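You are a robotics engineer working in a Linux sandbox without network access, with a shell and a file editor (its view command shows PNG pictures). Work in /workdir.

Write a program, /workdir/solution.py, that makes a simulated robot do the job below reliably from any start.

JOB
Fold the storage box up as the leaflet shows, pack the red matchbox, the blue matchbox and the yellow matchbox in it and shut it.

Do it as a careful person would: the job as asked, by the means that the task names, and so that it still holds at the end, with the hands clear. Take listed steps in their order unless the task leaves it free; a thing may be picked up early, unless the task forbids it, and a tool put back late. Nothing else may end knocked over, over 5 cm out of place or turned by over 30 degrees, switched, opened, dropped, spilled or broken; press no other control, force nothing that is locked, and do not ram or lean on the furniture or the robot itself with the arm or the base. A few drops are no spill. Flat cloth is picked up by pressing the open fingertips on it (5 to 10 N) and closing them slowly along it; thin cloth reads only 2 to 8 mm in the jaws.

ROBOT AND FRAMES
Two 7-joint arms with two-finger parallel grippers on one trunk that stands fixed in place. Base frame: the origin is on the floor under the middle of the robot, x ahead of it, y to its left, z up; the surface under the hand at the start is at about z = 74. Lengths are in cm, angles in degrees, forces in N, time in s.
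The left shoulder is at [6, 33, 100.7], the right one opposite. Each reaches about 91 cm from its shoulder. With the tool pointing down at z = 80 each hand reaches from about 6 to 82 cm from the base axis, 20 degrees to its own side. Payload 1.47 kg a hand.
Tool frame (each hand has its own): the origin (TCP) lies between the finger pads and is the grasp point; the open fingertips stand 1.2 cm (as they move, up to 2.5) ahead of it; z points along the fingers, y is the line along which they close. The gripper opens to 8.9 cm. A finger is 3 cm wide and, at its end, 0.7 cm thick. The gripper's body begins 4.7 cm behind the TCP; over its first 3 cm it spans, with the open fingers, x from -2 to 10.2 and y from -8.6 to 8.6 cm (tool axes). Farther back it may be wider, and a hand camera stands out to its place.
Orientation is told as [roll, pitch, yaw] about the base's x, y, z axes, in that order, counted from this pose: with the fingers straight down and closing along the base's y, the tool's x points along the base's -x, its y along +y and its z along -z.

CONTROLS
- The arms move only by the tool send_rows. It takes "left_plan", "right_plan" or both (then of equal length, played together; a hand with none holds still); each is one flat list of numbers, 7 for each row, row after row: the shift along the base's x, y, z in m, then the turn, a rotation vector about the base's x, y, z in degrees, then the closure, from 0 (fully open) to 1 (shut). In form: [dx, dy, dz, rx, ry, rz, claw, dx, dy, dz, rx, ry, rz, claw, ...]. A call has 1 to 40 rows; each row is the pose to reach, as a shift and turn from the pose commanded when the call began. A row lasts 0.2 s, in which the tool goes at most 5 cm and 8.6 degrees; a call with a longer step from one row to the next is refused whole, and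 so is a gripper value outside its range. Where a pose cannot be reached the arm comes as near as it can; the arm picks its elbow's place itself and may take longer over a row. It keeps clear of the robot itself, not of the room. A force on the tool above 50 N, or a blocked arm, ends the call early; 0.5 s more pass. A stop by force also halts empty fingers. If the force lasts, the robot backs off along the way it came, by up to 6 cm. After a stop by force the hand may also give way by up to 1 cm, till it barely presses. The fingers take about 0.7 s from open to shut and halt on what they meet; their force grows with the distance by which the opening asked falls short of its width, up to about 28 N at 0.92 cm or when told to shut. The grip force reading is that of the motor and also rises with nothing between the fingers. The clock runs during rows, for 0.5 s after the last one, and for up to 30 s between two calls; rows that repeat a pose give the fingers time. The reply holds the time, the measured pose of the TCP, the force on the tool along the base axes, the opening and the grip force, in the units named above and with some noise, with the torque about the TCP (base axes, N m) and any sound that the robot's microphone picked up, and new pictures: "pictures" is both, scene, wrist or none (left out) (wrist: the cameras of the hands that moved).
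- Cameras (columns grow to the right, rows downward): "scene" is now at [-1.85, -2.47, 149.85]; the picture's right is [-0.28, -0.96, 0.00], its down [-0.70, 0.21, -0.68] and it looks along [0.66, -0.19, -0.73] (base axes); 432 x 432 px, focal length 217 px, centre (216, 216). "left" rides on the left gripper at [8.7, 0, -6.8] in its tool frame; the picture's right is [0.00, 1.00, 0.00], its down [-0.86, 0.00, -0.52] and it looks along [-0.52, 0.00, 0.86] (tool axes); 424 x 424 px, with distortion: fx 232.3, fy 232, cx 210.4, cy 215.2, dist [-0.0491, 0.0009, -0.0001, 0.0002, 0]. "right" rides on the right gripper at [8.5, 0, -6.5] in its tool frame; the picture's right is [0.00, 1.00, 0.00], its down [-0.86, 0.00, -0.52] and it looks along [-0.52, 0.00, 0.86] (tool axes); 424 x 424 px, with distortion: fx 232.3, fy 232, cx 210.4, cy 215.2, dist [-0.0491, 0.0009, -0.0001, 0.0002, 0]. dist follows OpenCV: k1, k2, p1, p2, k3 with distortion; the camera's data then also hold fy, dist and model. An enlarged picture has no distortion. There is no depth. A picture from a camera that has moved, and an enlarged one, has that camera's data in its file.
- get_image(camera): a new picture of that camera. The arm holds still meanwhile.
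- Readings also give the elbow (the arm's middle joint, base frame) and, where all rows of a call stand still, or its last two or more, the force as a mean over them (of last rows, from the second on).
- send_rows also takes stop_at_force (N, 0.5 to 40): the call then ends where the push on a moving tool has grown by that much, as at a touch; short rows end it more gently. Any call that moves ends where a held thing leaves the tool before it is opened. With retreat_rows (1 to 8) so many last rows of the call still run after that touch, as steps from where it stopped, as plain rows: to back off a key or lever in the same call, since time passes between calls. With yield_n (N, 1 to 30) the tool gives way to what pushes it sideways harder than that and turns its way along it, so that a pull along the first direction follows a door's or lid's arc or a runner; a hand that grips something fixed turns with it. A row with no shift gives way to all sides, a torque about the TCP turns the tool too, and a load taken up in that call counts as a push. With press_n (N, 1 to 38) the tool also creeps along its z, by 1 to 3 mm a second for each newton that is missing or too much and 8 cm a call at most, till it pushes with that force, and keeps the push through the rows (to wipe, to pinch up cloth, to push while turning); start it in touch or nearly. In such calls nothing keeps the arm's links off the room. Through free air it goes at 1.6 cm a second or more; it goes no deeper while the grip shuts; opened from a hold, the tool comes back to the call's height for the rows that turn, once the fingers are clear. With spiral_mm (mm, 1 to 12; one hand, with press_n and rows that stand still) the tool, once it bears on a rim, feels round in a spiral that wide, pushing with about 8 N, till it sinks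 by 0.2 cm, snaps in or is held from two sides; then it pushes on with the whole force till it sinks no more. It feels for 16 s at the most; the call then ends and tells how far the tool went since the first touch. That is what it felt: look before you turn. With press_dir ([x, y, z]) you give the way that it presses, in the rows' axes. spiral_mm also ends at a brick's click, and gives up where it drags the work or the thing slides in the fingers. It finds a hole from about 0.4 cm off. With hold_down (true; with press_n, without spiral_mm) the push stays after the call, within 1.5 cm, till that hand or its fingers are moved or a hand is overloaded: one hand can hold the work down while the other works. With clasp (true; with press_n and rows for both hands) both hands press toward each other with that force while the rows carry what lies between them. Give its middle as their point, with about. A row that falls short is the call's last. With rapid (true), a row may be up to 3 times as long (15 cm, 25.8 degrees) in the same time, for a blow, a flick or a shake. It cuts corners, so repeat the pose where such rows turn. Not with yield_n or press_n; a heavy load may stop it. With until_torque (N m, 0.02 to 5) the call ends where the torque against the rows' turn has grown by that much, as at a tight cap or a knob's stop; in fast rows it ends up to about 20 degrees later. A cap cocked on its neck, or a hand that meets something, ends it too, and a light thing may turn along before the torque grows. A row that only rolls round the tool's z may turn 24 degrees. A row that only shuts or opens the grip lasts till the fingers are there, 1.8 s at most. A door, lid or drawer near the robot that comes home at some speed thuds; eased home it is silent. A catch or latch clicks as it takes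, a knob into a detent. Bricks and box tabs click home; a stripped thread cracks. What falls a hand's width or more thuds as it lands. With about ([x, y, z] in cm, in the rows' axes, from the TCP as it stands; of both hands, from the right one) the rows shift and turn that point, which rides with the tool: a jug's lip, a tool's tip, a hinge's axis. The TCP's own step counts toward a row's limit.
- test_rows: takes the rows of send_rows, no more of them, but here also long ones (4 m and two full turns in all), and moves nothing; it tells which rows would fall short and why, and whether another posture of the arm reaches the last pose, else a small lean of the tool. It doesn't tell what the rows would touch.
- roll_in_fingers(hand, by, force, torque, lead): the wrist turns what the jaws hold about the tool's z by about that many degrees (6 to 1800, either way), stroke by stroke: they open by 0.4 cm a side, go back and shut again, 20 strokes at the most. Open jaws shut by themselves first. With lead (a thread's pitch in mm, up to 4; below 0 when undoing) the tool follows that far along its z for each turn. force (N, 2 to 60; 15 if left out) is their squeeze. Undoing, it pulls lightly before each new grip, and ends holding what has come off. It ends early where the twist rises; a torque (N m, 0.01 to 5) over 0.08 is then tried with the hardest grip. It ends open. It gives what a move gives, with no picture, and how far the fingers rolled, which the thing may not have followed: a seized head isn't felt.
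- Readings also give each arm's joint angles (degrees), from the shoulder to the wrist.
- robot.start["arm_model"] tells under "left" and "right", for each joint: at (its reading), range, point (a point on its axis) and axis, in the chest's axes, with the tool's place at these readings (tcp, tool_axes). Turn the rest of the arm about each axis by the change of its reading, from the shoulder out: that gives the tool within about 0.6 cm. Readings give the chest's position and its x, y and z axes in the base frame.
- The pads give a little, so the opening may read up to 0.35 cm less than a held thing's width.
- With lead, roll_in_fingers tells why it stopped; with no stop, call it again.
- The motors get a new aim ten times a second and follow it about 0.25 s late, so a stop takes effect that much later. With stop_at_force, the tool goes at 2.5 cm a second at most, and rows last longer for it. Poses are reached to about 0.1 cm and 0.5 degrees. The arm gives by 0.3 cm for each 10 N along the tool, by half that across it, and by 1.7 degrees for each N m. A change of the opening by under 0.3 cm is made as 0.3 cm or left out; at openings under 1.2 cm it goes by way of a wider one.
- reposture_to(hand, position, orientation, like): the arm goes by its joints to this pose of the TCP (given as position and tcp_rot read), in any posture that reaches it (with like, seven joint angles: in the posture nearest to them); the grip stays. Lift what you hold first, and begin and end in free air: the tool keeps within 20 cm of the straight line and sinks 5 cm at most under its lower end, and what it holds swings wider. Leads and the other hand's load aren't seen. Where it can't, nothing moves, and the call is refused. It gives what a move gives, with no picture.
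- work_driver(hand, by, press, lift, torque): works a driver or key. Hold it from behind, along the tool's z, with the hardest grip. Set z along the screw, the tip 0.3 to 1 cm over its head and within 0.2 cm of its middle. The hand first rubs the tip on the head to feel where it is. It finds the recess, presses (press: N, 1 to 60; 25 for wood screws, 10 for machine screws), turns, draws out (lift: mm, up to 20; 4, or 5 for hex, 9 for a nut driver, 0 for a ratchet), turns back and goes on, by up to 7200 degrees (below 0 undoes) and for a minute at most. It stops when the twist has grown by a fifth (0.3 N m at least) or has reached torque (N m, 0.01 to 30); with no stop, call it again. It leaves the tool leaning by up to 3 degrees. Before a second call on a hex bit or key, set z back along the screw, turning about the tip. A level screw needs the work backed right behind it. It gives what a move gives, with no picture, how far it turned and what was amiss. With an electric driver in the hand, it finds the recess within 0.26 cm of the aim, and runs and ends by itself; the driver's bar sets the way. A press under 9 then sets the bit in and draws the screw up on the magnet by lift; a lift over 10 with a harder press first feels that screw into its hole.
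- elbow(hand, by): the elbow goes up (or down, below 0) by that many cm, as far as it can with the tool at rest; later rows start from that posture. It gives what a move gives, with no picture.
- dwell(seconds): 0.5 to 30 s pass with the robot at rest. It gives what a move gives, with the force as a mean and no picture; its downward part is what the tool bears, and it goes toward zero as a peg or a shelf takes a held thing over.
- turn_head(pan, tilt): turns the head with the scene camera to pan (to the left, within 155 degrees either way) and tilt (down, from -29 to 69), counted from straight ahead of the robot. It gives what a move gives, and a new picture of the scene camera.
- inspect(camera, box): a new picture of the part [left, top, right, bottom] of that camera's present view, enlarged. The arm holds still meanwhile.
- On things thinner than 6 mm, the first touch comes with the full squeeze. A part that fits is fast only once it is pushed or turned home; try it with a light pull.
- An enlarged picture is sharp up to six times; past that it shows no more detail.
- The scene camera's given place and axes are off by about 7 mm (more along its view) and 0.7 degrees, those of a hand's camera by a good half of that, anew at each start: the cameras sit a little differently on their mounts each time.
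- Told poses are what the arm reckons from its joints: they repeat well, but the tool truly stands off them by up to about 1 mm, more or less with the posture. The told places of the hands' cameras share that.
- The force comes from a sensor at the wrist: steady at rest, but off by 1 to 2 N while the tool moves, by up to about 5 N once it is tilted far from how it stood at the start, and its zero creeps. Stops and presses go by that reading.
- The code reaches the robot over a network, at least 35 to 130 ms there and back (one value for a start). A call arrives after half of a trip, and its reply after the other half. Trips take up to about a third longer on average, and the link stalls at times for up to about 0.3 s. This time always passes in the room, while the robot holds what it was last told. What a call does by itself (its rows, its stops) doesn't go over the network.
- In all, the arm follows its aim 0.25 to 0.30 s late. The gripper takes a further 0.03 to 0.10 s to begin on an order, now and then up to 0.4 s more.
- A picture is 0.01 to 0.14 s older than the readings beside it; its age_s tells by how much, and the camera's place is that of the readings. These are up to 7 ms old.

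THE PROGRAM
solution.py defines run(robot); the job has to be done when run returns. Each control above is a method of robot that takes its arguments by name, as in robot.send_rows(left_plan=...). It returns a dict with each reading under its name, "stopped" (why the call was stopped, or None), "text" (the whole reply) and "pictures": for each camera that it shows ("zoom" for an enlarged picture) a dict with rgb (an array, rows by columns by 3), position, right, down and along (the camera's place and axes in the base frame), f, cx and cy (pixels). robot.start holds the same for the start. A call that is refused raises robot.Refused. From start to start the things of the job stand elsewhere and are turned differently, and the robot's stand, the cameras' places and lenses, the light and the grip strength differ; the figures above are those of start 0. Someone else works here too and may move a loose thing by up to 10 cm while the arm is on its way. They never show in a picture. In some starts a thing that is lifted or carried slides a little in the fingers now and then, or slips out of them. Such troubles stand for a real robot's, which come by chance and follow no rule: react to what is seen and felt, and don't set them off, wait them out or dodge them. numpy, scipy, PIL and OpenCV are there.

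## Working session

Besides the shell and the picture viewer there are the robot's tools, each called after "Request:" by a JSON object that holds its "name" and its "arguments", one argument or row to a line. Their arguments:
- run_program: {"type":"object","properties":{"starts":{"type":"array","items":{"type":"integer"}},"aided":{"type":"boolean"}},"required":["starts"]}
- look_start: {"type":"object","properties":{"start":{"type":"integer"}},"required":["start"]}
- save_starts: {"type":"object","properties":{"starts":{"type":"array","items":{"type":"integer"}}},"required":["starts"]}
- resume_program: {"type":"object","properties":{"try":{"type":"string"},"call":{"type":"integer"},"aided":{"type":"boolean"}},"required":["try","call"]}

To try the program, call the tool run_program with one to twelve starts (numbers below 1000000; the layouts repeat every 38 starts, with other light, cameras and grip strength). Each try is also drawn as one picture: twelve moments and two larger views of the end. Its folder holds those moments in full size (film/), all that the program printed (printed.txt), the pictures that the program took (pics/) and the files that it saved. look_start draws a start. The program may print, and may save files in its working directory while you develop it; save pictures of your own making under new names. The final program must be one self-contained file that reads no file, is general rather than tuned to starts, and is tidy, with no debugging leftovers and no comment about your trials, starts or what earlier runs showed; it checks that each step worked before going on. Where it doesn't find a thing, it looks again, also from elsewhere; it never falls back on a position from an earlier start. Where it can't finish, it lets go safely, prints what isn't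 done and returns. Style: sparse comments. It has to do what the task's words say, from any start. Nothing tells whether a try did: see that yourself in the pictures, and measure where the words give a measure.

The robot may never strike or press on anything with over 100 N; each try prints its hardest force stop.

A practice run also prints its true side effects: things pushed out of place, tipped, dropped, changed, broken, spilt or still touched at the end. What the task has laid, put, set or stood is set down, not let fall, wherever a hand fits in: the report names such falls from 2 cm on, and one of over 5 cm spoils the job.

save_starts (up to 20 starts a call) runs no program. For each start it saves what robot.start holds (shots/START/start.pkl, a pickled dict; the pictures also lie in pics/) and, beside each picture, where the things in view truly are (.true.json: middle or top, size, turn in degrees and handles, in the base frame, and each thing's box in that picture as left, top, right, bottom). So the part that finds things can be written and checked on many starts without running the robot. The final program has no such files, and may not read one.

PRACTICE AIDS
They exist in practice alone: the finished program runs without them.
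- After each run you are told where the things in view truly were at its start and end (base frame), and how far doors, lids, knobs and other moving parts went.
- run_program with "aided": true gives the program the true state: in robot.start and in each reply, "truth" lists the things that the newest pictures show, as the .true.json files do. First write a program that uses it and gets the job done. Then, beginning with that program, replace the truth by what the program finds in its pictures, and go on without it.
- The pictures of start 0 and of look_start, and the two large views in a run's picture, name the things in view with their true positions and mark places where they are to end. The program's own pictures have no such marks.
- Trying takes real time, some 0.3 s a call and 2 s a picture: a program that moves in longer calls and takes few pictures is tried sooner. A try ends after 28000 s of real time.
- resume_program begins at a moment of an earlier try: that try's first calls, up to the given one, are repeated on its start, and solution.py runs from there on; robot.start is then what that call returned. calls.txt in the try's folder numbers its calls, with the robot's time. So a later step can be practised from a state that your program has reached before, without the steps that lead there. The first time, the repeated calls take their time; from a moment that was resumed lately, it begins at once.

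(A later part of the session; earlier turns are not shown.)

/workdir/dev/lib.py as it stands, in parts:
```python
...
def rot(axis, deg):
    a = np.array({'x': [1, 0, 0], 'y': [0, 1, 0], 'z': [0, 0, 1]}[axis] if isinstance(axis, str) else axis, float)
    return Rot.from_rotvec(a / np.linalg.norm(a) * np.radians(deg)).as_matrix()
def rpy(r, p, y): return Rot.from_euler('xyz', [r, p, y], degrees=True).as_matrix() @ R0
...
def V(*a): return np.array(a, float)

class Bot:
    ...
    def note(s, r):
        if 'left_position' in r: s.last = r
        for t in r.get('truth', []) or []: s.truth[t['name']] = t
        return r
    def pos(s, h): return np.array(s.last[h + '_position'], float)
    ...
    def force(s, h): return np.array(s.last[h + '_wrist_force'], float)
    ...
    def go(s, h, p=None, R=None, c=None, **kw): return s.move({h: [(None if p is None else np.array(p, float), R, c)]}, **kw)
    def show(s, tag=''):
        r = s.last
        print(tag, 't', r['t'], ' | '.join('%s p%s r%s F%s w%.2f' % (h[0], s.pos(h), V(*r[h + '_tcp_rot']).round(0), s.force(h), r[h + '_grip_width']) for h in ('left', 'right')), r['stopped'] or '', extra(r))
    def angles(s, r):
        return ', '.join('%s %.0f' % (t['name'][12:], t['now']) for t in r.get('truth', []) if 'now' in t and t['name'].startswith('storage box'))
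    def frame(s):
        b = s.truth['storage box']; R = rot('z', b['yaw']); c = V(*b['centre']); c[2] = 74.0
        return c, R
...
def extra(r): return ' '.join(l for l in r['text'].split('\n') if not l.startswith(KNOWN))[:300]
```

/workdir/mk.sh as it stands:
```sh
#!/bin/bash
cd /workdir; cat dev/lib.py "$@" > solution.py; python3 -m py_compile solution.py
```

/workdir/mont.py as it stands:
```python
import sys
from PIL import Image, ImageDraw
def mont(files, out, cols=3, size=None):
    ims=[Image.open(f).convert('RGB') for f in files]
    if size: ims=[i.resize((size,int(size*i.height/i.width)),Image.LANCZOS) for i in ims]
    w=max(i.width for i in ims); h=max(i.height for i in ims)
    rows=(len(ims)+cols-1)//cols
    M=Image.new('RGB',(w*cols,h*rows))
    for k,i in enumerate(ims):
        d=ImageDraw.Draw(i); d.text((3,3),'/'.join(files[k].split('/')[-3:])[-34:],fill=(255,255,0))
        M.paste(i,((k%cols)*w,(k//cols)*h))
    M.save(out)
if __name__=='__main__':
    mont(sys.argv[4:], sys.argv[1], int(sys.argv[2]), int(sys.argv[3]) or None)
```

View /workdir/tmp/r.png

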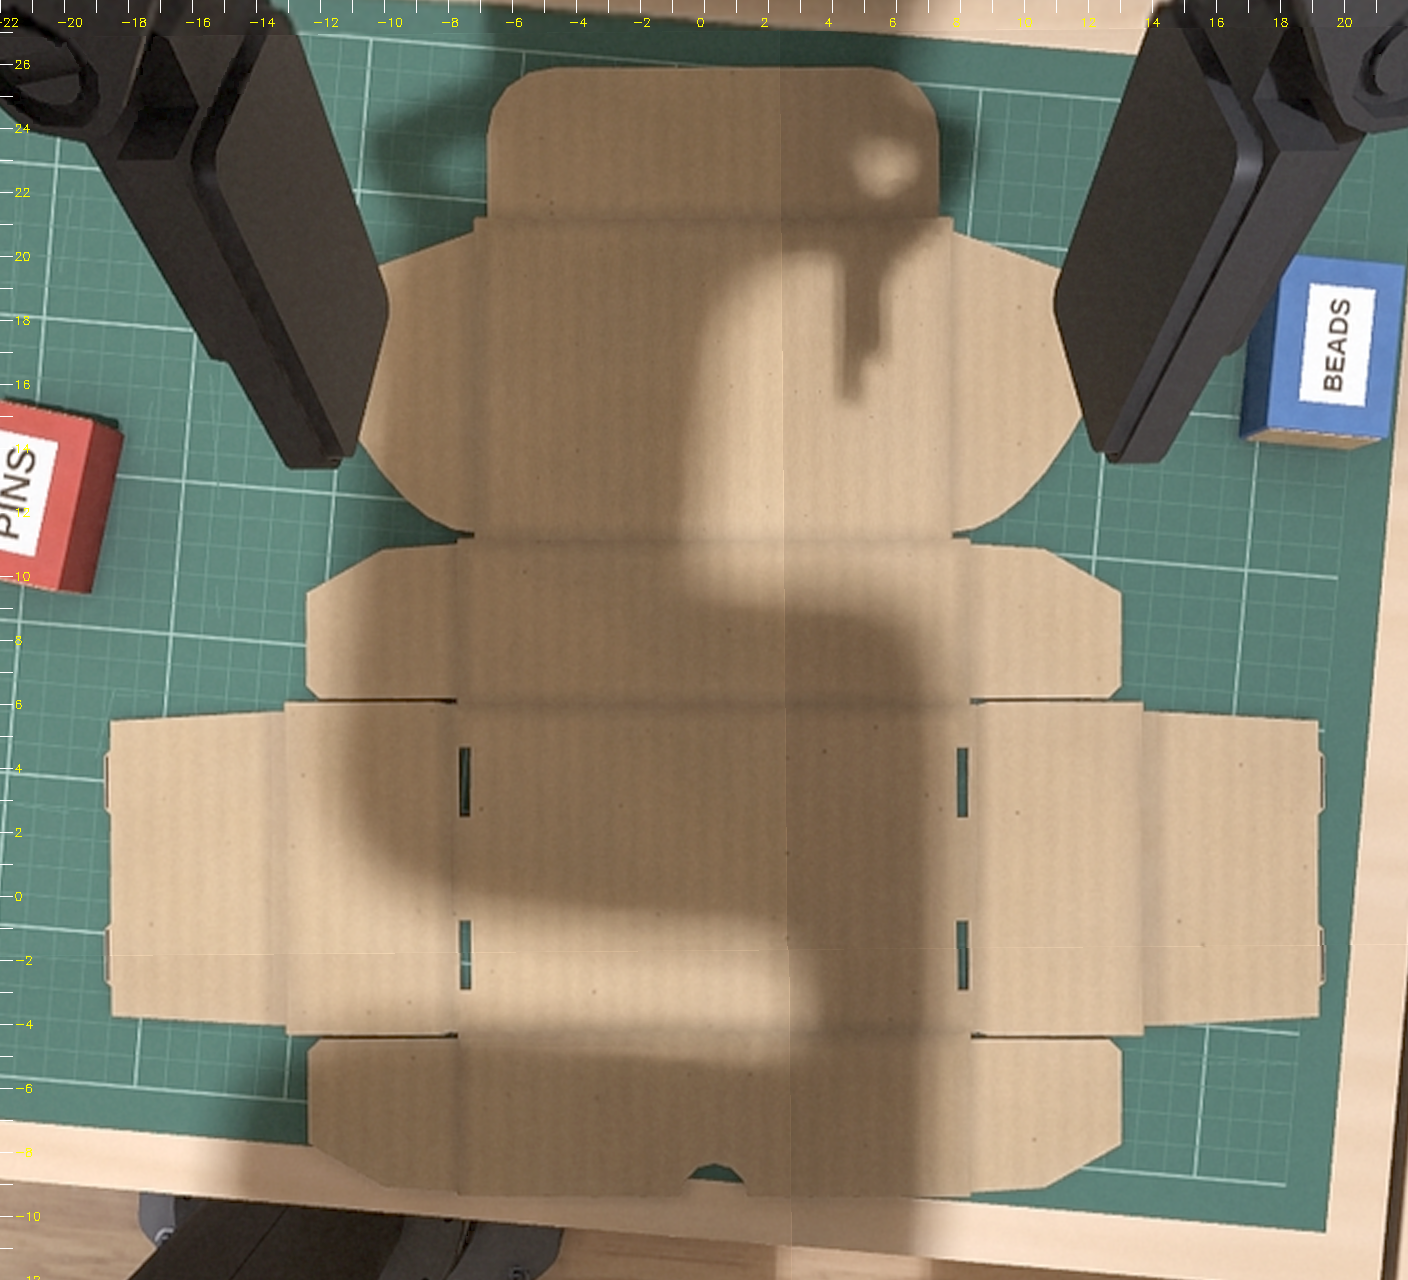

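Request:
{"name": "run_program", "arguments": {
  "starts": [0],
  "aided": true
}}

```text
start 0: the program ran to its end; ended at 22 s after 21 calls; force stops 0; side effects: none; picture: runs/004_start0/film.png
truly, at the start (base frame, cm): storage box middle [48.3, -33.9, 74.1], turned -85.0 degrees; red matchbox middle [58.5, -11.3, 74.8], turned -7.0 degrees; storage box inside top [48.7, -33.9, 74.2], turned -85.0 degrees; blue matchbox middle [66.4, -51.8, 74.8], turned -1.0 degrees; yellow matchbox middle [74.0, -3.6, 74.8], turned -108.0 degrees; short paste brush middle [59.4, 1.5, 83.6], turned -90.0 degrees; yellow little drawer middle [51.0, 10.5, 79.2], turned 0.0 degrees; glue pot middle [58.5, 1.5, 77.3], turned -90.0 degrees; red little drawer middle [64.5, 10.0, 79.2], turned -86.0 degrees; storage box right wall top middle [49.5, -48.1, 74.1], turned to 0.0 degrees (shut 90.0, open 0.0); storage box right front ear middle [41.4, -45.2, 74.1], turned to -0.0 degrees (shut 90.0, open 0.0); storage box right inner wall middle [49.8, -51.0, 74.1], turned to 0.0 degrees (shut 90.0, open 0.0); storage box right outer wall middle [49.3, -45.2, 74.1], turned to -0.0 degrees (shut 90.0, open 0.0); storage box right back ear middle [57.1, -43.9, 74.1], turned to 0.0 degrees (shut 90.0, open 0.0); storage box front wall middle [40.3, -34.6, 74.1], turned to 0.0 degrees (shut 90.0, open 0.0); storage box left inner wall middle [46.9, -16.9, 74.1], turned to 0.0 degrees (shut 90.0, open 0.0)
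truly, at the end (base frame, cm): storage box middle [48.3, -33.9, 74.1], turned -85.0 degrees; red matchbox middle [58.5, -11.3, 74.8], turned -7.0 degrees; storage box inside top [48.7, -33.9, 74.2], turned -85.0 degrees; blue matchbox middle [66.4, -51.8, 74.8], turned -1.0 degrees; yellow matchbox middle [74.0, -3.6, 74.8], turned -108.0 degrees; short paste brush middle [59.4, 1.5, 83.6], turned -90.0 degrees; yellow little drawer middle [51.0, 10.5, 79.2], turned 0.0 degrees; glue pot middle [58.5, 1.5, 77.3], turned -90.0 degrees; red little drawer middle [64.5, 10.0, 79.2], turned -86.0 degrees; storage box left inner wall middle [46.9, -16.9, 74.1], turned to 0.0 degrees (shut 90.0, open 0.0); storage box left wall top middle [47.1, -19.8, 74.1], turned to 0.0 degrees (shut 90.0, open 0.0); storage box left outer wall middle [47.4, -22.7, 74.1], turned to -0.0 degrees (shut 90.0, open 0.0); storage box left back ear middle [55.3, -22.6, 74.1], turned to 0.0 degrees (shut 90.0, open 0.0); storage box back wall middle [56.3, -33.2, 74.1], turned to -0.0 degrees (shut 90.0, open 0.0); storage box left front ear middle [39.6, -24.0, 74.1], turned to -0.0 degrees (shut 90.0, open 0.0); little chest middle [59.5, 25.7, 78.4], turned -90.0 degrees
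truly, parts that move: storage box right wall top turns from 90 (shut) to 0 (open) degrees: 0 at the start, 0 to 0 on the way, 0 at the end; storage box right front ear turns from 90 (shut) to 0 (open) degrees: -0 at the start, -0 to -0 on the way, -0 at the end; storage box right inner wall turns from 90 (shut) to 0 (open) degrees: 0 at the start, 0 to 0 on the way, 0 at the end; storage box right outer wall turns from 90 (shut) to 0 (open) degrees: -0 at the start, -0 to -0 on the way, -0 at the end; storage box right back ear turns from 90 (shut) to 0 (open) degrees: 0 at the start, 0 to 0 on the way, 0 at the end; storage box front wall turns from 90 (shut) to 0 (open) degrees: 0 at the start, 0 to 0 on the way, 0 at the end; storage box left inner wall turns from 90 (shut) to 0 (open) degrees: 0 at the start, 0 to 0 on the way, 0 at the end; storage box lid turns from 90 (shut) to 0 (open) degrees: -0 at the start, -0 to -0 on the way, -0 at the end
 t 4.5 l p[ 45.02  25.04 107.96] r[0. 0. 0.] F[-0.1  0.1  0.2] w8.88 | r p[ 65.39 -27.94 102.89] r[  0. -21.   0.] F[-0.1  0.1 -0.5] w8.88  right joints allow a turn about the tool's z of: [20.0, -360.0]
[  0.   -58.95  90.  ]
 t 12.3 l p[ 50.    -0.01 104.  ] r[0. 0. 0.] F[ 0.1 -0.4  0.1] w8.88 | r p[ 49.99 -24.91 110.02] r[ -0. -59.  90.] F[0.5 0.1 0.3] w8.88  right joints allow a turn about the tool's z of: [110.0, -230.0]
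 t 16.0 l p[ 50.     0.04 104.  ] r[-0. -0. 90.] F[ 0.1 -0.2  0.1] w8.88 | r p[ 49.98 -24.94 109.99] r[ -0. -59.  90.] F[0.3 0.2 0.2] w8.88  left joints allow a turn about the tool's z of: [130.0, -230.0]
 t 18.8 l p[ 49.99   0.04 104.  ] r[-0. -0. 90.] F[ 0.2 -0.1  0.1] w0.00 | r p[ 49.98 -24.94 109.98] r[ -0. -59.  90.] F[0.4 0.2 0.2] w8.88  left joints allow a turn about the tool's z of: [130.0, -230.0]
 t 22.0 l p[ 49.95  -0.01 104.02] r[-0.  0.  0.] F[ 0.   0.1 -0.1] w0.00 | r p[ 49.98 -24.94 109.99] r[ -0. -59.  90.] F[0.3 0.1 0.1] w8.88  left joints allow a turn about the tool's z of: [40.0, -320.0]
```

```bash
cd /workdir; P=runs/004_start0/pics; ls $P/*.png | xargs -n1 basename | tr '\n' ' '; F=($(ls $P/*zoom.png)); python3 mont.py tmp/m.png 2 640 ${F[@]:0:4}; python3 -c "
from PIL import Image
Image.open('tmp/m.png').rotate(180).save('tmp/m.png')"; python3 mont.py tmp/m2.png 3 500 ${F[@]:4:6}
```

```text
000_left.png 000_right.png 000_scene.png 003_right.png 004_zoom.png 005_zoom.png 006_zoom.png 007_zoom.png 013_zoom.png 015_zoom.png 018_zoom.png 019_zoom.png 021_zoom.png 022_zoom.png 023_right.png 024_scene.png 
```

View /workdir/tmp/m.png

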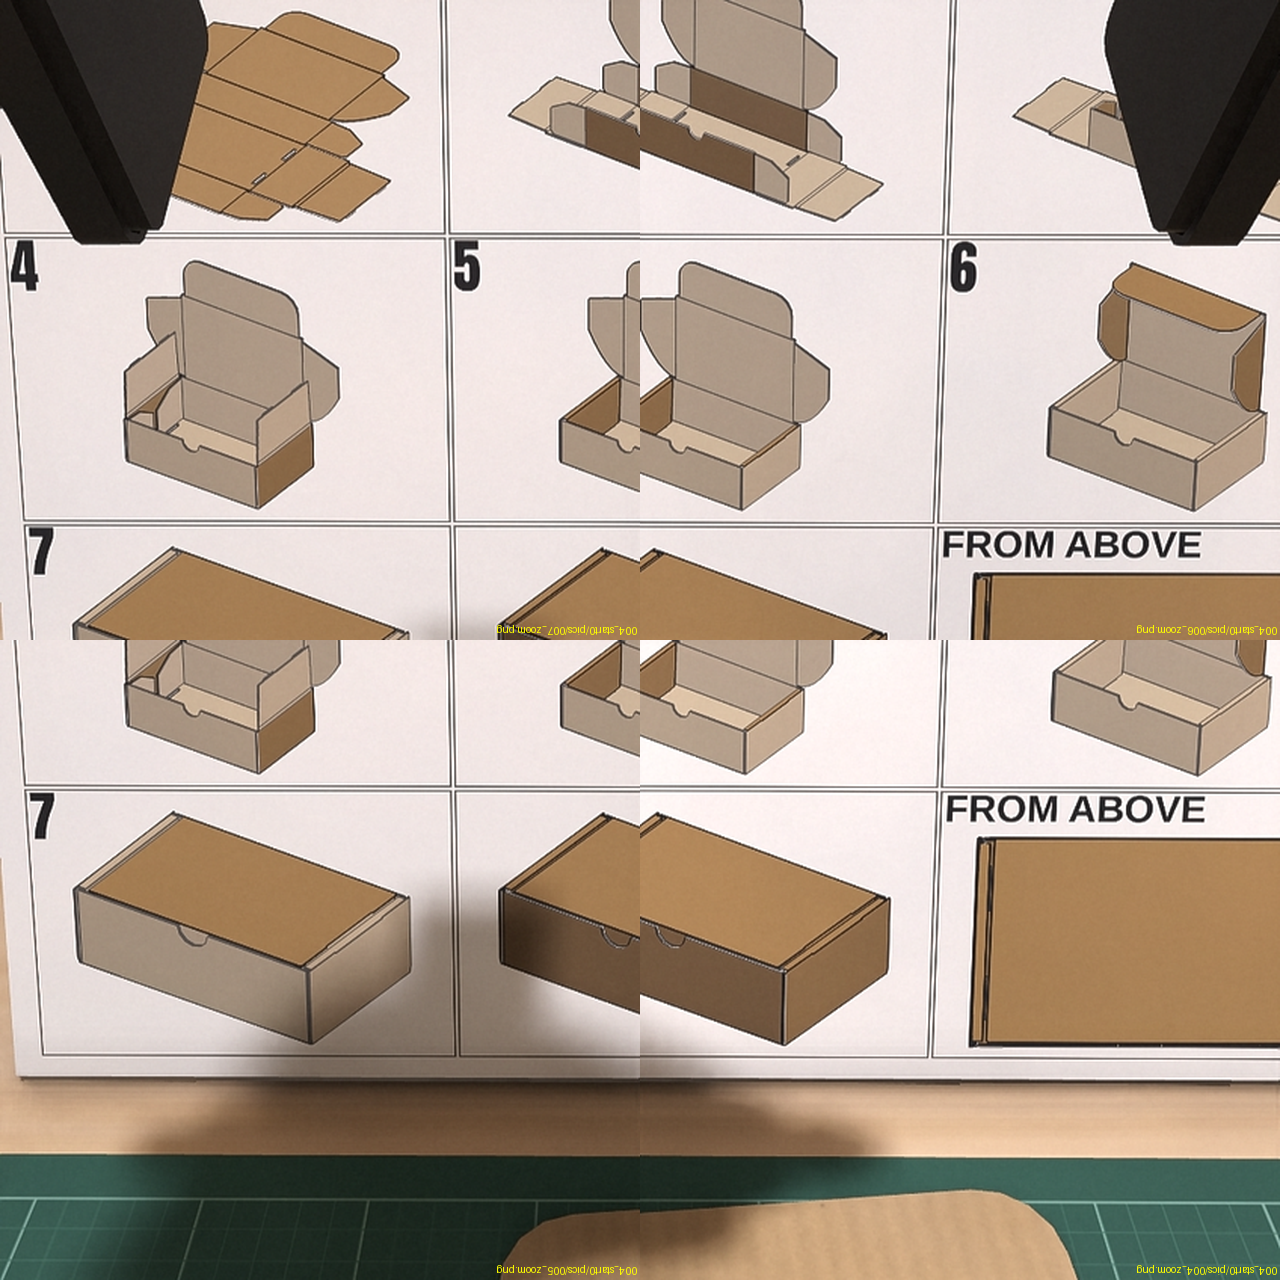

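View /workdir/tmp/m2.png

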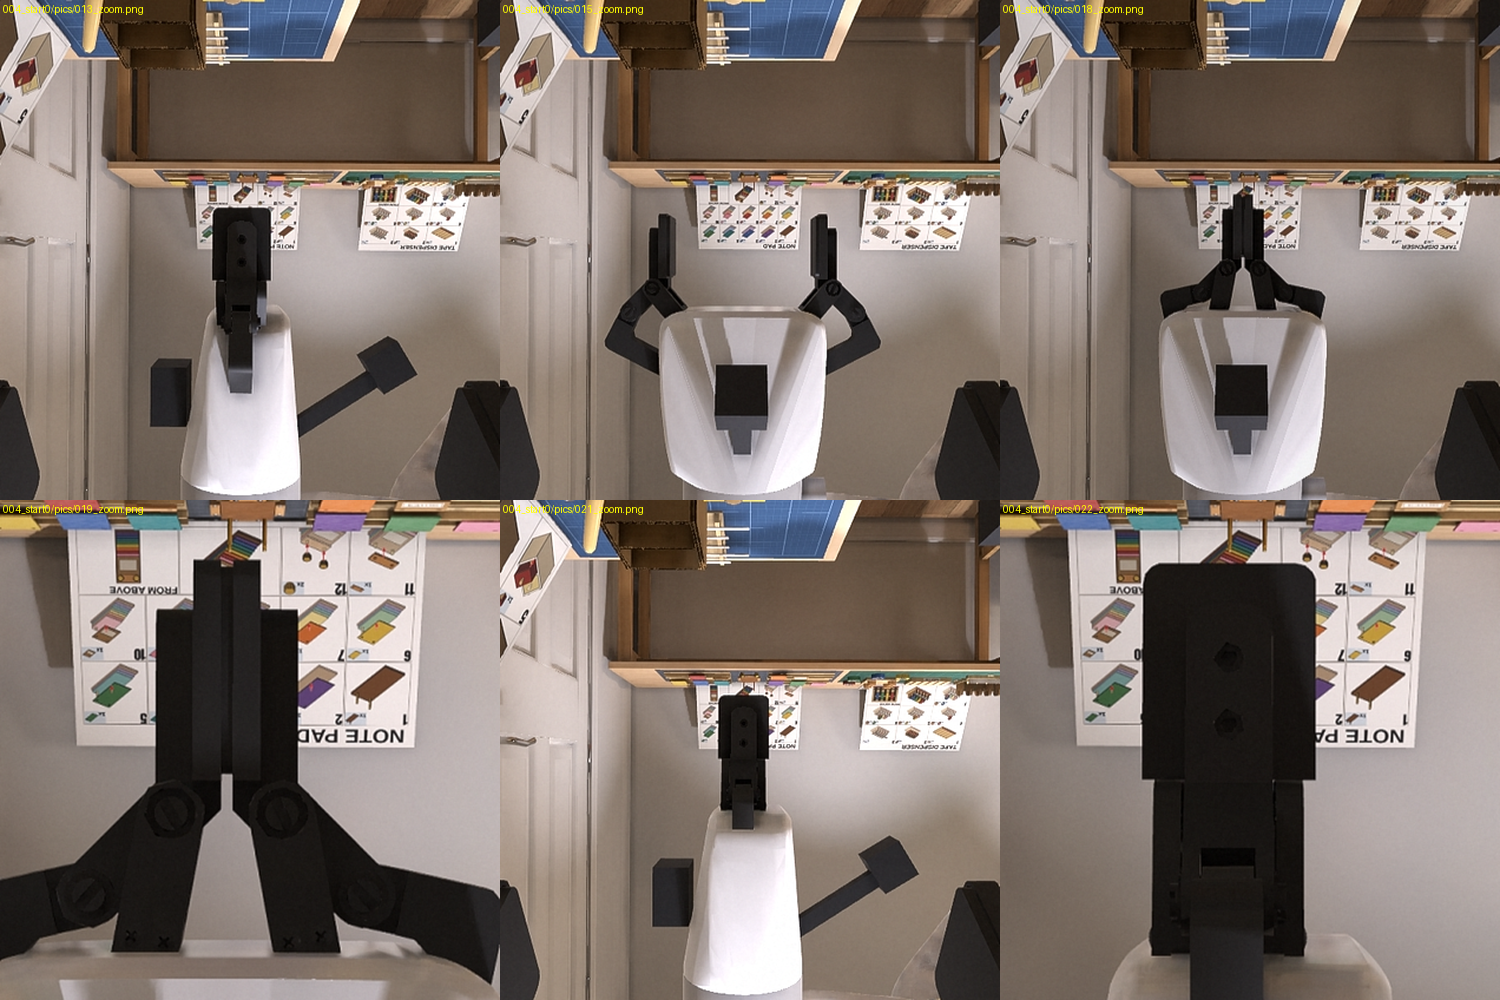

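```bash
cd /workdir; cat >> dev/lib.py <<'EOF'
def tool(zdir, xdir):
    z = V(*zdir); z /= np.linalg.norm(z); x = V(*xdir); x = x - z * (z @ x); x /= np.linalg.norm(x)
    return np.array([x, np.cross(z, x), z]).T
def tcp(tip, R, off=(0, 0, 2.5)): return V(*tip) - R @ V(*off)
def snap(b, c=None, half=45):
    pic = b.robot.start['pictures'].get('scene') if not hasattr(b, 'scene') else b.scene
    c = b.frame()[0] + V(2, 0, 3) if c is None else c
    d = c - pic['position']; z = d @ pic['along']
    u, v = pic['cx'] + pic['f'] * (d @ pic['right']) / z, pic['cy'] + pic['f'] * (d @ pic['down']) / z
    r = b.note(b.robot.inspect(camera='scene', box=[int(u - half), int(v - half), int(u - half) + 2 * half, int(v - half) + 2 * half]))
    return r
def state(b, tag=''):
    t = b.truth['storage box']
    print(tag, 'BOX', t['centre'], t['yaw'], t['tilt'], b.angles(b.last))
EOF
cat > dev/e3.py <<'EOF'
def run(robot):
    b = Bot(robot); c, B = b.frame()
    R = rot('z', 5) @ rpy(0, 0, 0)
    b.go('right', c + V(0, 0, 3), R); b.show()
    b.go('right', c + V(0, 0, 0), R, v=0.2, stop_at_force=3); b.show('touch')
    b.go('right', press_n=6); b.show('press'); state(b)
    p = b.pos('right')
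    b.go('right', V(46, -24, p[2]), rpy(0, 0, 0), v=1, w=2, press_n=6); b.show('drag'); state(b)
    snap(b); state(b)
    b.go('right', b.pos('right') + V(0, 0, 12)); b.show()
    b.go('right', b.pos('right') + V(0, -22, 0), c=1); b.show()
    c, B = b.frame()
    RL = tool((0.2, -0.5, -1), (-1, 0, 0))
    b.go('left', tcp(c + V(0, 3, 25), RL), RL, 1); b.show()
    b.go('left', tcp(c + V(0, 3, 2), RL), RL, 1); b.show()
    b.go('left', tcp(c + V(0, 3, -1), RL), RL, 1, v=0.2, stop_at_force=3); b.show('touch')
    b.go('left', press_n=12, hold_down=True, press_dir=[0, 0, -1], hold=3); b.show('hold')
    # the right hand at the right inner wall's edge
    R = rpy(0, 0, 0)
    b.go('right', tcp(c + B @ V(21.5, 0, 1.5), R), R); b.show()
    b.go('right', tcp(c + B @ V(21.5, 0, -1), R), R, v=0.15, stop_at_force=1.5); b.show('table')
    b.note(robot.dwell(seconds=0.5)); b.show()
    p = b.pos('right')
    for dz in (0.02, 0.04, 0.06, 0.08):
        b.go('right', p + V(0, 0, dz), hold=2); b.show('up %.2f' % dz)
    snap(b); state(b)
EOF
./mk.sh dev/e3.py
```

```text
(no output)
```

Request:
{"name": "run_program", "arguments": {
  "starts": [0],
  "aided": true
}}

```text
start 0: the program ran to its end; ended at 32 s after 19 calls; force stops 0; side effects: keepsake is still touched; picture: runs/005_start0/film.png
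truly, at the start (base frame, cm): storage box middle [48.3, -33.9, 74.1], turned -85.0 degrees; red matchbox middle [58.5, -11.3, 74.8], turned -7.0 degrees; storage box inside top [48.7, -33.9, 74.2], turned -85.0 degrees; blue matchbox middle [66.4, -51.8, 74.8], turned -1.0 degrees; yellow matchbox middle [74.0, -3.6, 74.8], turned -108.0 degrees; short paste brush middle [59.4, 1.5, 83.6], turned -90.0 degrees; yellow little drawer middle [51.0, 10.5, 79.2], turned 0.0 degrees; glue pot middle [58.5, 1.5, 77.3], turned -90.0 degrees; red little drawer middle [64.5, 10.0, 79.2], turned -86.0 degrees; storage box right wall top middle [49.5, -48.1, 74.1], turned to 0.0 degrees (shut 90.0, open 0.0); storage box right front ear middle [41.4, -45.2, 74.1], turned to -0.0 degrees (shut 90.0, open 0.0); storage box right inner wall middle [49.8, -51.0, 74.1], turned to 0.0 degrees (shut 90.0, open 0.0); storage box right outer wall middle [49.3, -45.2, 74.1], turned to -0.0 degrees (shut 90.0, open 0.0); storage box right back ear middle [57.1, -43.9, 74.1], turned to 0.0 degrees (shut 90.0, open 0.0); storage box front wall middle [40.3, -34.6, 74.1], turned to 0.0 degrees (shut 90.0, open 0.0); storage box left inner wall middle [46.9, -16.9, 74.1], turned to 0.0 degrees (shut 90.0, open 0.0)
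truly, at the end (base frame, cm): storage box middle [47.3, -29.4, 74.1], turned -89.0 degrees; red matchbox middle [58.5, -11.3, 74.8], turned -7.0 degrees; storage box inside top [47.7, -29.4, 74.2], turned -89.0 degrees; blue matchbox middle [66.4, -51.8, 74.8], turned -1.0 degrees; yellow matchbox middle [74.0, -3.6, 74.8], turned -108.0 degrees; storage box right inner wall middle [47.7, -46.6, 74.1], turned to 0.0 degrees (shut 90.0, open 0.0); storage box right wall top middle [47.6, -43.7, 74.1], turned to 0.0 degrees (shut 90.0, open 0.0); storage box left outer wall middle [47.1, -18.2, 74.1], turned to 0.0 degrees (shut 90.0, open 0.0); storage box front wall middle [39.3, -29.6, 74.1], turned to 0.2 degrees (shut 90.0, open 0.0); storage box back wall middle [55.4, -29.3, 74.1], turned to 0.0 degrees (shut 90.0, open 0.0); storage box right outer wall middle [47.6, -40.7, 74.1], turned to 0.0 degrees (shut 90.0, open 0.0); storage box left front ear middle [39.2, -18.9, 74.1], turned to 0.2 degrees (shut 90.0, open 0.0); storage box left wall top middle [47.0, -15.2, 74.1], turned to 0.2 degrees (shut 90.0, open 0.0); storage box left back ear middle [55.0, -18.6, 74.1], turned to 0.2 degrees (shut 90.0, open 0.0); storage box left inner wall middle [47.0, -12.3, 74.1], turned to 0.1 degrees (shut 90.0, open 0.0); storage box right front ear middle [39.7, -40.3, 74.1], turned to 0.0 degrees (shut 90.0, open 0.0)
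truly, parts that move: storage box right wall top turns from 90 (shut) to 0 (open) degrees: 0 at the start, 0 to 0 on the way, 0 at the end; storage box right front ear turns from 90 (shut) to 0 (open) degrees: -0 at the start, -0 to -0 on the way, 0 at the end; storage box right inner wall turns from 90 (shut) to 0 (open) degrees: 0 at the start, 0 to 0 on the way, 0 at the end; storage box right outer wall turns from 90 (shut) to 0 (open) degrees: -0 at the start, -0 to 0.1 on the way, 0 at the end; storage box right back ear turns from 90 (shut) to 0 (open) degrees: 0 at the start, 0 to 0.2 on the way, 0.2 at the end; storage box front wall turns from 90 (shut) to 0 (open) degrees: 0 at the start, 0 to 0.2 on the way, 0.2 at the end; storage box left inner wall turns from 90 (shut) to 0 (open) degrees: 0 at the start, 0 to 0.1 on the way, 0.1 at the end; storage box back wall turns from 90 (shut) to 0 (open) degrees: -0 at the start, -0 to -0 on the way, 0 at the end
hanged by as much as was asked; the commanded pose now lies on the row's line, as far along as the tool got left joints allow a turn about the tool's z of: [80.0, -340.0] stopped in row 10 (left hand): the force on the tool changed by as much as was asked; the commanded pose now lies on the row's line, as far along as the tool got
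hold t 20.9 l p[ 46.88 -25.27  76.54] r[-27.  -9.   5.] F[-2.2  2.2 11. ] w0.00 | r p[ 45.93 -45.94  87.01] r[ 0. -0. -0.] F[0.7 0.3 0.2] w0.00  left joints allow a turn about the tool's z of: [80.0, -340.0]
 t 22.1 l p[ 46.88 -25.27  76.54] r[-27.  -9.   5.] F[-2.6  2.6 11.5] w0.00 | r p[ 47.6  -50.74  77.75] r[ 0.  0. -0.] F[ 0.5  0.2 -0.1] w0.00  right joints allow a turn about the tool's z of: [60.0, -360.0]
table t 25.0 l p[ 46.88 -25.28  76.54] r[-27.  -9.   5.] F[-2.   2.1 11.2] w0.00 | r p[ 47.7  -50.69  76.45] r[ 0. -0.  0.] F[0.6 0.2 0.4] w0.00 stopped in row 12 (right hand): the force on the tool changed by as much as was asked; the commanded pose now lies on the row's line, as far along as the tool got right joints allow a turn about the tool's z of: [60.0, -360.0] stopped in row 12 (right hand): the force on the tool changed by as much as was asked; the commanded pose now lies on the row's line, as far along as the tool got
 t 26.1 l p[ 46.89 -25.28  76.54] r[-27.  -9.   5.] F[-2.1  2.2 11.1] w0.00 | r p[ 47.7  -50.69  76.47] r[ 0. -0.  0.] F[0.5 0.2 0.5] w0.00  
up 0.02 t 28.1 l p[ 46.89 -25.29  76.54] r[-27.  -9.   5.] F[-2.1  2.1 11.3] w0.00 | r p[ 47.63 -50.77  76.5 ] r[ 0. -0.  0.] F[0.5 0.1 0.4] w0.00  right joints allow a turn about the tool's z of: [60.0, -360.0]
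up 0.04 t 29.3 l p[ 46.89 -25.29  76.54] r[-27.  -9.   5.] F[-2.   1.9 11.2] w0.00 | r p[ 47.64 -50.76  76.5 ] r[ 0. -0.  0.] F[0.5 0.2 0.4] w0.00  right joints allow a turn about the tool's z of: [60.0, -360.0]
up 0.06 t 30.6 l p[ 46.89 -25.29  76.54] r[-27.  -9.   5.] F[-1.8  1.8 11.1] w0.00 | r p[ 47.64 -50.76  76.5 ] r[ 0. -0.  0.] F[0.5 0.1 0.4] w0.00  right joints allow a turn about the tool's z of: [60.0, -360.0]
up 0.08 t 31.8 l p[ 46.9  -25.29  76.54] r[-27.  -9.   5.] F[-1.7  1.8 11. ] w0.00 | r p[ 47.61 -50.74  76.61] r[ 0. -0.  0.] F[0.3 0.1 0.4] w0.00  right joints allow a turn about the tool's z of: [60.0, -360.0]
 BOX [47.3, -29.4, 74.1] -89.0 0 right inner wall 0, right wall top 0, left outer wall 0, front wall 0, back wall 0, right outer wall 0, left front ear 0, left wall top 0, left back ear 0, left inner wall 0, right front ear 0
```

```bash
cd /workdir; cut -c1-230 runs/005_start0/printed.txt | head -12; sed -i 's/^def extra(r).*/def extra(r): return " ".join(l.replace("the force on the tool changed by as much as was asked; the commanded pose now lies on the row'"'"'s line, as far along as the tool got", "touch") for l in r["text"].split("\\n") if not l.startswith(KNOWN) and "joints allow" not in l)[:300]/; s/, r\[.stopped.\] or .., extra(r))/, extra(r))/' dev/lib.py; tail -22 dev/lib.py | head -8
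```

```text
 t 2.9 l p[ 51.24   1.95 104.91] r[0. 0. 0.] F[-0.1  0.1  0. ] w8.88 | r p[ 48.35 -33.89  77.  ] r[0. 0. 5.] F[ 0.6  0.3 -0.1] w8.88  right joints allow a turn about the tool's z of: [0.0, -360.0]
touch t 5.5 l p[ 51.23   1.94 104.92] r[0. 0. 0.] F[-0.2  0.   0.1] w8.88 | r p[ 48.29 -33.91  75.43] r[0. 0. 5.] F[0.6 0.3 0.4] w8.88 stopped in row 10 (right hand): the force on the tool changed by as much as was asked; the comm
press t 6.3 l p[ 51.22   1.94 104.92] r[0. 0. 0.] F[-0.1  0.1 -0.1] w8.88 | r p[ 48.3  -33.91  75.41] r[0. 0. 5.] F[-1.   0.4  4.4] w8.88  right joints allow a turn about the tool's z of: [40.0, -360.0]
 BOX [48.3, -33.9, 74.1] -85.0 0 front wall 0, back wall 0, left outer wall 0, right outer wall 0, left front ear 0, left back ear 0, right front ear 0, right back ear 0, left wall top -0, right wall top -0, lid -0
drag t 9.1 l p[ 51.23   1.93 104.92] r[0. 0. 0.] F[-0.1  0.   0.1] w8.88 | r p[ 46.02 -24.07  75.37] r[-0. -0.  0.] F[ 0.4 -2.2  5.9] w8.93  right joints allow a turn about the tool's z of: [30.0, -360.0]
 BOX [47.3, -29.3, 74.1] -89.0 0 left outer wall -0, left front ear 0, front wall 0, left wall top 0, left back ear 0, back wall 0, left inner wall 0, right outer wall 0, right front ear 0, left lid wing 0, lid -0
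 BOX [47.3, -29.3, 74.1] -89.0 0 left outer wall -0, left front ear 0, front wall 0, left wall top 0, left back ear 0, back wall 0, left inner wall 0, right outer wall 0, right front ear 0, left lid wing 0, lid -0
 t 10.4 l p[ 51.22   1.93 104.9 ] r[0. 0. 0.] F[0.1 0.  0. ] w8.88 | r p[ 45.95 -24.05  87.2 ] r[ 0. -0. -0.] F[ 0.2 -0.1  0.1] w8.88  right joints allow a turn about the tool's z of: [20.0, -360.0]
 t 13.0 l p[ 51.24   1.94 104.91] r[0. 0. 0.] F[-0.1  0.1 -0.1] w8.88 | r p[ 45.95 -45.94  86.98] r[ 0. -0.  0.] F[0.6 0.1 0.1] w0.00  right joints allow a turn about the tool's z of: [50.0, -330.0]
 t 15.0 l p[ 46.84 -25.18 101.25] r[-27.  -9.   5.] F[ 0.  -1.1  1.5] w0.00 | r p[ 45.95 -45.95  86.99] r[ 0. -0.  0.] F[0.8 0.4 0.2] w0.00  left joints allow a turn about the tool's z of: [70.0, -320.0]
 t 17.0 l p[ 46.79 -25.2   78.17] r[-27.  -9.   5.] F[-0.1 -0.8  1. ] w0.00 | r p[ 45.94 -45.95  86.99] r[ 0. -0. -0.] F[0.7 0.2 0.1] w0.00  left joints allow a turn about the tool's z of: [80.0, -340.0]
touch t 19.5 l p[ 46.84 -25.2   76.7 ] r[-27.  -9.   5.] F[ 0.1 -1.   1.7] w0.00 | r p[ 45.95 -45.95  86.99] r[ 0. -0. -0.] F[0.7 0.3 0.2] w0.00 stopped in row 10 (left hand): the force on the tool changed by as much as was asked;
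        print(tag, 't', r['t'], ' | '.join('%s p%s r%s F%s w%.2f' % (h[0], s.pos(h), V(*r[h + '_tcp_rot']).round(0), s.force(h), r[h + '_grip_width']) for h in ('left', 'right')), extra(r))
    def angles(s, r):
        return ', '.join('%s %.0f' % (t['name'][12:], t['now']) for t in r.get('truth', []) if 'now' in t and t['name'].startswith('storage box'))
    def frame(s):
        b = s.truth['storage box']; R = rot('z', b['yaw']); c = V(*b['centre']); c[2] = 74.0
        return c, R
KNOWN = ('t:', 'left_', 'right_', 'chest', 'head pan')
def extra(r): return " ".join(l.replace("the force on the tool changed by as much as was asked; the commanded pose now lies on the row's line, as far along as the tool got", "touch") for l in r["text"].split("\n") if not l.startswith(KNOWN) and "joints allow" not in l)[:300]
```

```bash
cd /workdir; cat runs/005_start0/calls.txt | tail -8; python3 - <<'EOF'
s=open('dev/lib.py').read()
s=s.replace("""    pic = b.robot.start['pictures'].get('scene') if not hasattr(b, 'scene') else b.scene
""","""    pic = dict(position=V(-1.85, -2.47, 149.85), right=V(-0.2831, -0.9591, 0.0), down=V(-0.7001, 0.2067, -0.6835), along=V(0.6555, -0.1935, -0.73), f=217.3, cx=216, cy=216)
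""")
s=s.replace("""', '.join('%s %.0f' % (t['name'][12:], t['now']) for t in r.get('truth', []) if 'now' in t and t['name'].startswith('storage box'))""","""' '.join(sorted('%s=%.0f' % (''.join(w[0] for w in t['name'][12:].split()).upper(), t['now']) for t in r.get('truth', []) if 'now' in t and t['name'].startswith('storage box') and abs(t['now']) > 0.5))""")
s+='''
def rep(b, h, tag=''):
    t = b.truth['storage box']
    print('%s %s p%s F%s w%.2f | %s %s %s | %s %s' % (tag, h[0], b.pos(h), b.force(h), b.last[h + '_grip_width'], t['centre'], t['yaw'], t['tilt'], b.angles(b.last), extra(b.last)))
'''
open('dev/lib.py','w').write(s)
EOF
cat > dev/e4.py <<'EOF'
def run(robot):
    b = Bot(robot); c, B = b.frame()
    b.go('right', b.pos('right') + V(0, 0, -0.15))
    b.go('right', press_n=1.5, hold=3); rep(b, 'right', 'press')
    p = b.pos('right')
    b.go('right', p + B @ V(-2, 0, 0), v=0.08, stop_at_force=2.5); rep(b, 'right', 'edge')
    b.go('right', b.pos('right') + B @ V(-0.15, 0, 0), hold=2); rep(b, 'right', 'push')
    p = b.pos('right'); L = 11.2
    for a in (1, 2, 4, 7, 10, 15, 20, 30, 40):
        t = np.radians(a)
        b.go('right', p + B @ V(L * np.cos(t) - L - 0.02 * a, 0, L * np.sin(t)), v=0.3); rep(b, 'right', 'a%d' % a)
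    snap(b)
    b.go('right', b.pos('right') + B @ V(6, 0, 0), v=1, hold=3); rep(b, 'right', 'off')
    b.note(robot.dwell(seconds=5)); rep(b, 'right', 'later')
EOF
./mk.sh dev/e4.py
```

```text
12 22.1 s send_rows
13 25.0 s send_rows
14 26.1 s dwell
15 28.1 s send_rows
16 29.3 s send_rows
17 30.6 s send_rows
18 31.8 s send_rows
19 31.8 s inspect
```

Request:
{"name": "resume_program", "arguments": {
  "try": "005_start0",
  "call": 19,
  "aided": true
}}

```text
start 0: the program ran to its end; ended at 57 s after 16 calls; force stops 0; side effects: keepsake is still touched; picture: runs/006_start0/film.png
truly, at the start (base frame, cm): storage box middle [48.3, -33.9, 74.1], turned -85.0 degrees; red matchbox middle [58.5, -11.3, 74.8], turned -7.0 degrees; storage box inside top [48.7, -33.9, 74.2], turned -85.0 degrees; blue matchbox middle [66.4, -51.8, 74.8], turned -1.0 degrees; yellow matchbox middle [74.0, -3.6, 74.8], turned -108.0 degrees; short paste brush middle [59.4, 1.5, 83.6], turned -90.0 degrees; yellow little drawer middle [51.0, 10.5, 79.2], turned 0.0 degrees; glue pot middle [58.5, 1.5, 77.3], turned -90.0 degrees; red little drawer middle [64.5, 10.0, 79.2], turned -86.0 degrees; storage box right wall top middle [49.5, -48.1, 74.1], turned to 0.0 degrees (shut 90.0, open 0.0); storage box right front ear middle [41.4, -45.2, 74.1], turned to -0.0 degrees (shut 90.0, open 0.0); storage box right inner wall middle [49.8, -51.0, 74.1], turned to 0.0 degrees (shut 90.0, open 0.0); storage box right outer wall middle [49.3, -45.2, 74.1], turned to -0.0 degrees (shut 90.0, open 0.0); storage box right back ear middle [57.1, -43.9, 74.1], turned to 0.0 degrees (shut 90.0, open 0.0); storage box front wall middle [40.3, -34.6, 74.1],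 turned to 0.0 degrees (shut 90.0, open 0.0); storage box left inner wall middle [46.9, -16.9, 74.1], turned to 0.0 degrees (shut 90.0, open 0.0)
truly, at the end (base frame, cm): storage box middle [47.4, -29.5, 74.1], turned -89.0 degrees; red matchbox middle [58.5, -11.3, 74.8], turned -7.0 degrees; storage box inside top [47.8, -29.5, 74.2], turned -89.0 degrees; blue matchbox middle [66.4, -51.8, 74.8], turned -1.0 degrees; yellow matchbox middle [74.0, -3.6, 74.8], turned -108.0 degrees; storage box left outer wall middle [47.1, -18.2, 74.1], turned to 0.0 degrees (shut 90.0, open 0.0); storage box front wall middle [39.3, -29.7, 74.1], turned to 0.2 degrees (shut 90.0, open 0.0); storage box back wall middle [55.4, -29.3, 74.1], turned to 0.0 degrees (shut 90.0, open 0.0); storage box left front ear middle [39.2, -19.0, 74.1], turned to 0.2 degrees (shut 90.0, open 0.0); storage box left wall top middle [47.1, -15.3, 74.1], turned to 0.1 degrees (shut 90.0, open 0.0); storage box left back ear middle [55.0, -18.7, 74.1], turned to 0.2 degrees (shut 90.0, open 0.0); storage box right inner wall middle [47.7, -46.6, 74.1], turned to 0.0 degrees (shut 90.0, open 0.0); storage box left inner wall middle [47.0, -12.4, 74.1], turned to 0.1 degrees (shut 90.0, open 0.0); storage box right wall top middle [47.7, -43.7, 74.1], turned to 0.0 degrees (shut 90.0, open 0.0); storage box right outer wall middle [47.6, -40.8, 74.1], turned to 0.0 degrees (shut 90.0, open 0.0); storage box right front ear middle [39.7, -40.3, 74.1], turned to 0.0 degrees (shut 90.0, open 0.0)
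truly, parts that move: storage box right wall top turns from 90 (shut) to 0 (open) degrees: 0 at the start, 0 to 0 on the way, 0 at the end; storage box right front ear turns from 90 (shut) to 0 (open) degrees: -0 at the start, -0 to -0 on the way, 0 at the end; storage box right inner wall turns from 90 (shut) to 0 (open) degrees: 0 at the start, 0 to 0 on the way, 0 at the end; storage box right outer wall turns from 90 (shut) to 0 (open) degrees: -0 at the start, -0 to 0.1 on the way, 0 at the end; storage box right back ear turns from 90 (shut) to 0 (open) degrees: 0 at the start, 0 to 0.2 on the way, 0.2 at the end; storage box front wall turns from 90 (shut) to 0 (open) degrees: 0 at the start, 0 to 0.2 on the way, 0.2 at the end; storage box left inner wall turns from 90 (shut) to 0 (open) degrees: 0 at the start, 0 to 0.1 on the way, 0.1 at the end; storage box back wall turns from 90 (shut) to 0 (open) degrees: -0 at the start, -0 to -0 on the way, 0 at the end
press r p[ 47.67 -50.75  76.44] F[0.4 0.1 2.2] w0.00 | [47.3, -29.5, 74.1] -89.0 0 |  
edge r p[ 47.65 -50.56  76.44] F[-1.2  1.4  3.4] w0.00 | [47.3, -29.5, 74.1] -89.0 0 |  stopped in row 5 (right hand): touch
push r p[ 47.66 -50.51  76.44] F[ 0.1 -1.5  2.7] w0.00 | [47.3, -29.5, 74.1] -89.0 0 |  
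a1 r p[ 47.66 -50.55  76.56] F[0.3 0.4 0.1] w0.00 | [47.3, -29.5, 74.1] -89.0 0 |  
a2 r p[ 47.63 -50.51  76.7 ] F[ 0.6  0.  -0.1] w0.00 | [47.3, -29.5, 74.1] -89.0 0 |  
a4 r p[ 47.69 -50.48  77.09] F[ 0.4  0.  -0.2] w0.00 | [47.3, -29.5, 74.1] -89.0 0 |  
a7 r p[ 47.64 -50.36  77.72] F[ 0.4 -0.3 -0.3] w0.00 | [47.3, -29.5, 74.1] -89.0 0 |  
a10 r p[ 47.69 -50.21  78.36] F[ 0.3  0.3 -0.2] w0.00 | [47.3, -29.5, 74.1] -89.0 0 |  
a15 r p[ 47.69 -49.94  79.24] F[ 0.6 -0.2  0.2] w0.00 | [47.3, -29.5, 74.1] -89.0 0 |  
a20 r p[ 47.63 -49.54  80.18] F[ 0.3  0.1 -0.3] w0.00 | [47.3, -29.5, 74.1] -89.0 0 |  
a30 r p[ 47.61 -48.48  81.95] F[ 0.3 -0.1 -0.1] w0.00 | [47.4, -29.5, 74.1] -89.0 0 |  
a40 r p[ 47.56 -47.18  83.52] F[0.4 0.1 0.1] w0.00 | [47.4, -29.5, 74.1] -89.0 0 |  
off r p[ 47.63 -53.31  83.44] F[0.7 0.1 0. ] w0.00 | [47.4, -29.5, 74.1] -89.0 0 |  
later r p[ 47.63 -53.3   83.44] F[0.6 0.2 0. ] w0.00 | [47.4, -29.5, 74.1] -89.0 0 |
```

```bash
cd /workdir; cat > dev/e4.py <<'EOF'
def run(robot):
    b = Bot(robot); c, B = b.frame()
    R = rpy(0, 0, 1)
    b.go('right', tcp(c + B @ V(20.8, 0, 0.03), R), R, v=0.1); rep(b, 'right', 'low')
    for x in (20.5, 20.35, 20.2, 20.05, 19.9):
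        b.go('right', tcp(c + B @ V(x, 0, 0.02), R), v=0.1, hold=2); rep(b, 'right', 'x%.2f' % x)
        if abs(b.force('right')[1]) > 3: break
    p = b.cmd['right'][0]; L = 11.2
    for a in (1, 2, 4, 7, 10, 15, 20, 30, 40):
        t = np.radians(a)
        b.go('right', p + B @ V(L * np.cos(t) - L - 0.02 * a, 0, L * np.sin(t)), v=0.3); rep(b, 'right', 'a%d' % a)
    snap(b)
    b.go('right', b.pos('right') + B @ V(6, 0, 0), v=1, hold=3); rep(b, 'right', 'off')
    b.note(robot.dwell(seconds=5)); rep(b, 'right', 'later')
EOF
./mk.sh dev/e4.py
```

```text
(no output)
```

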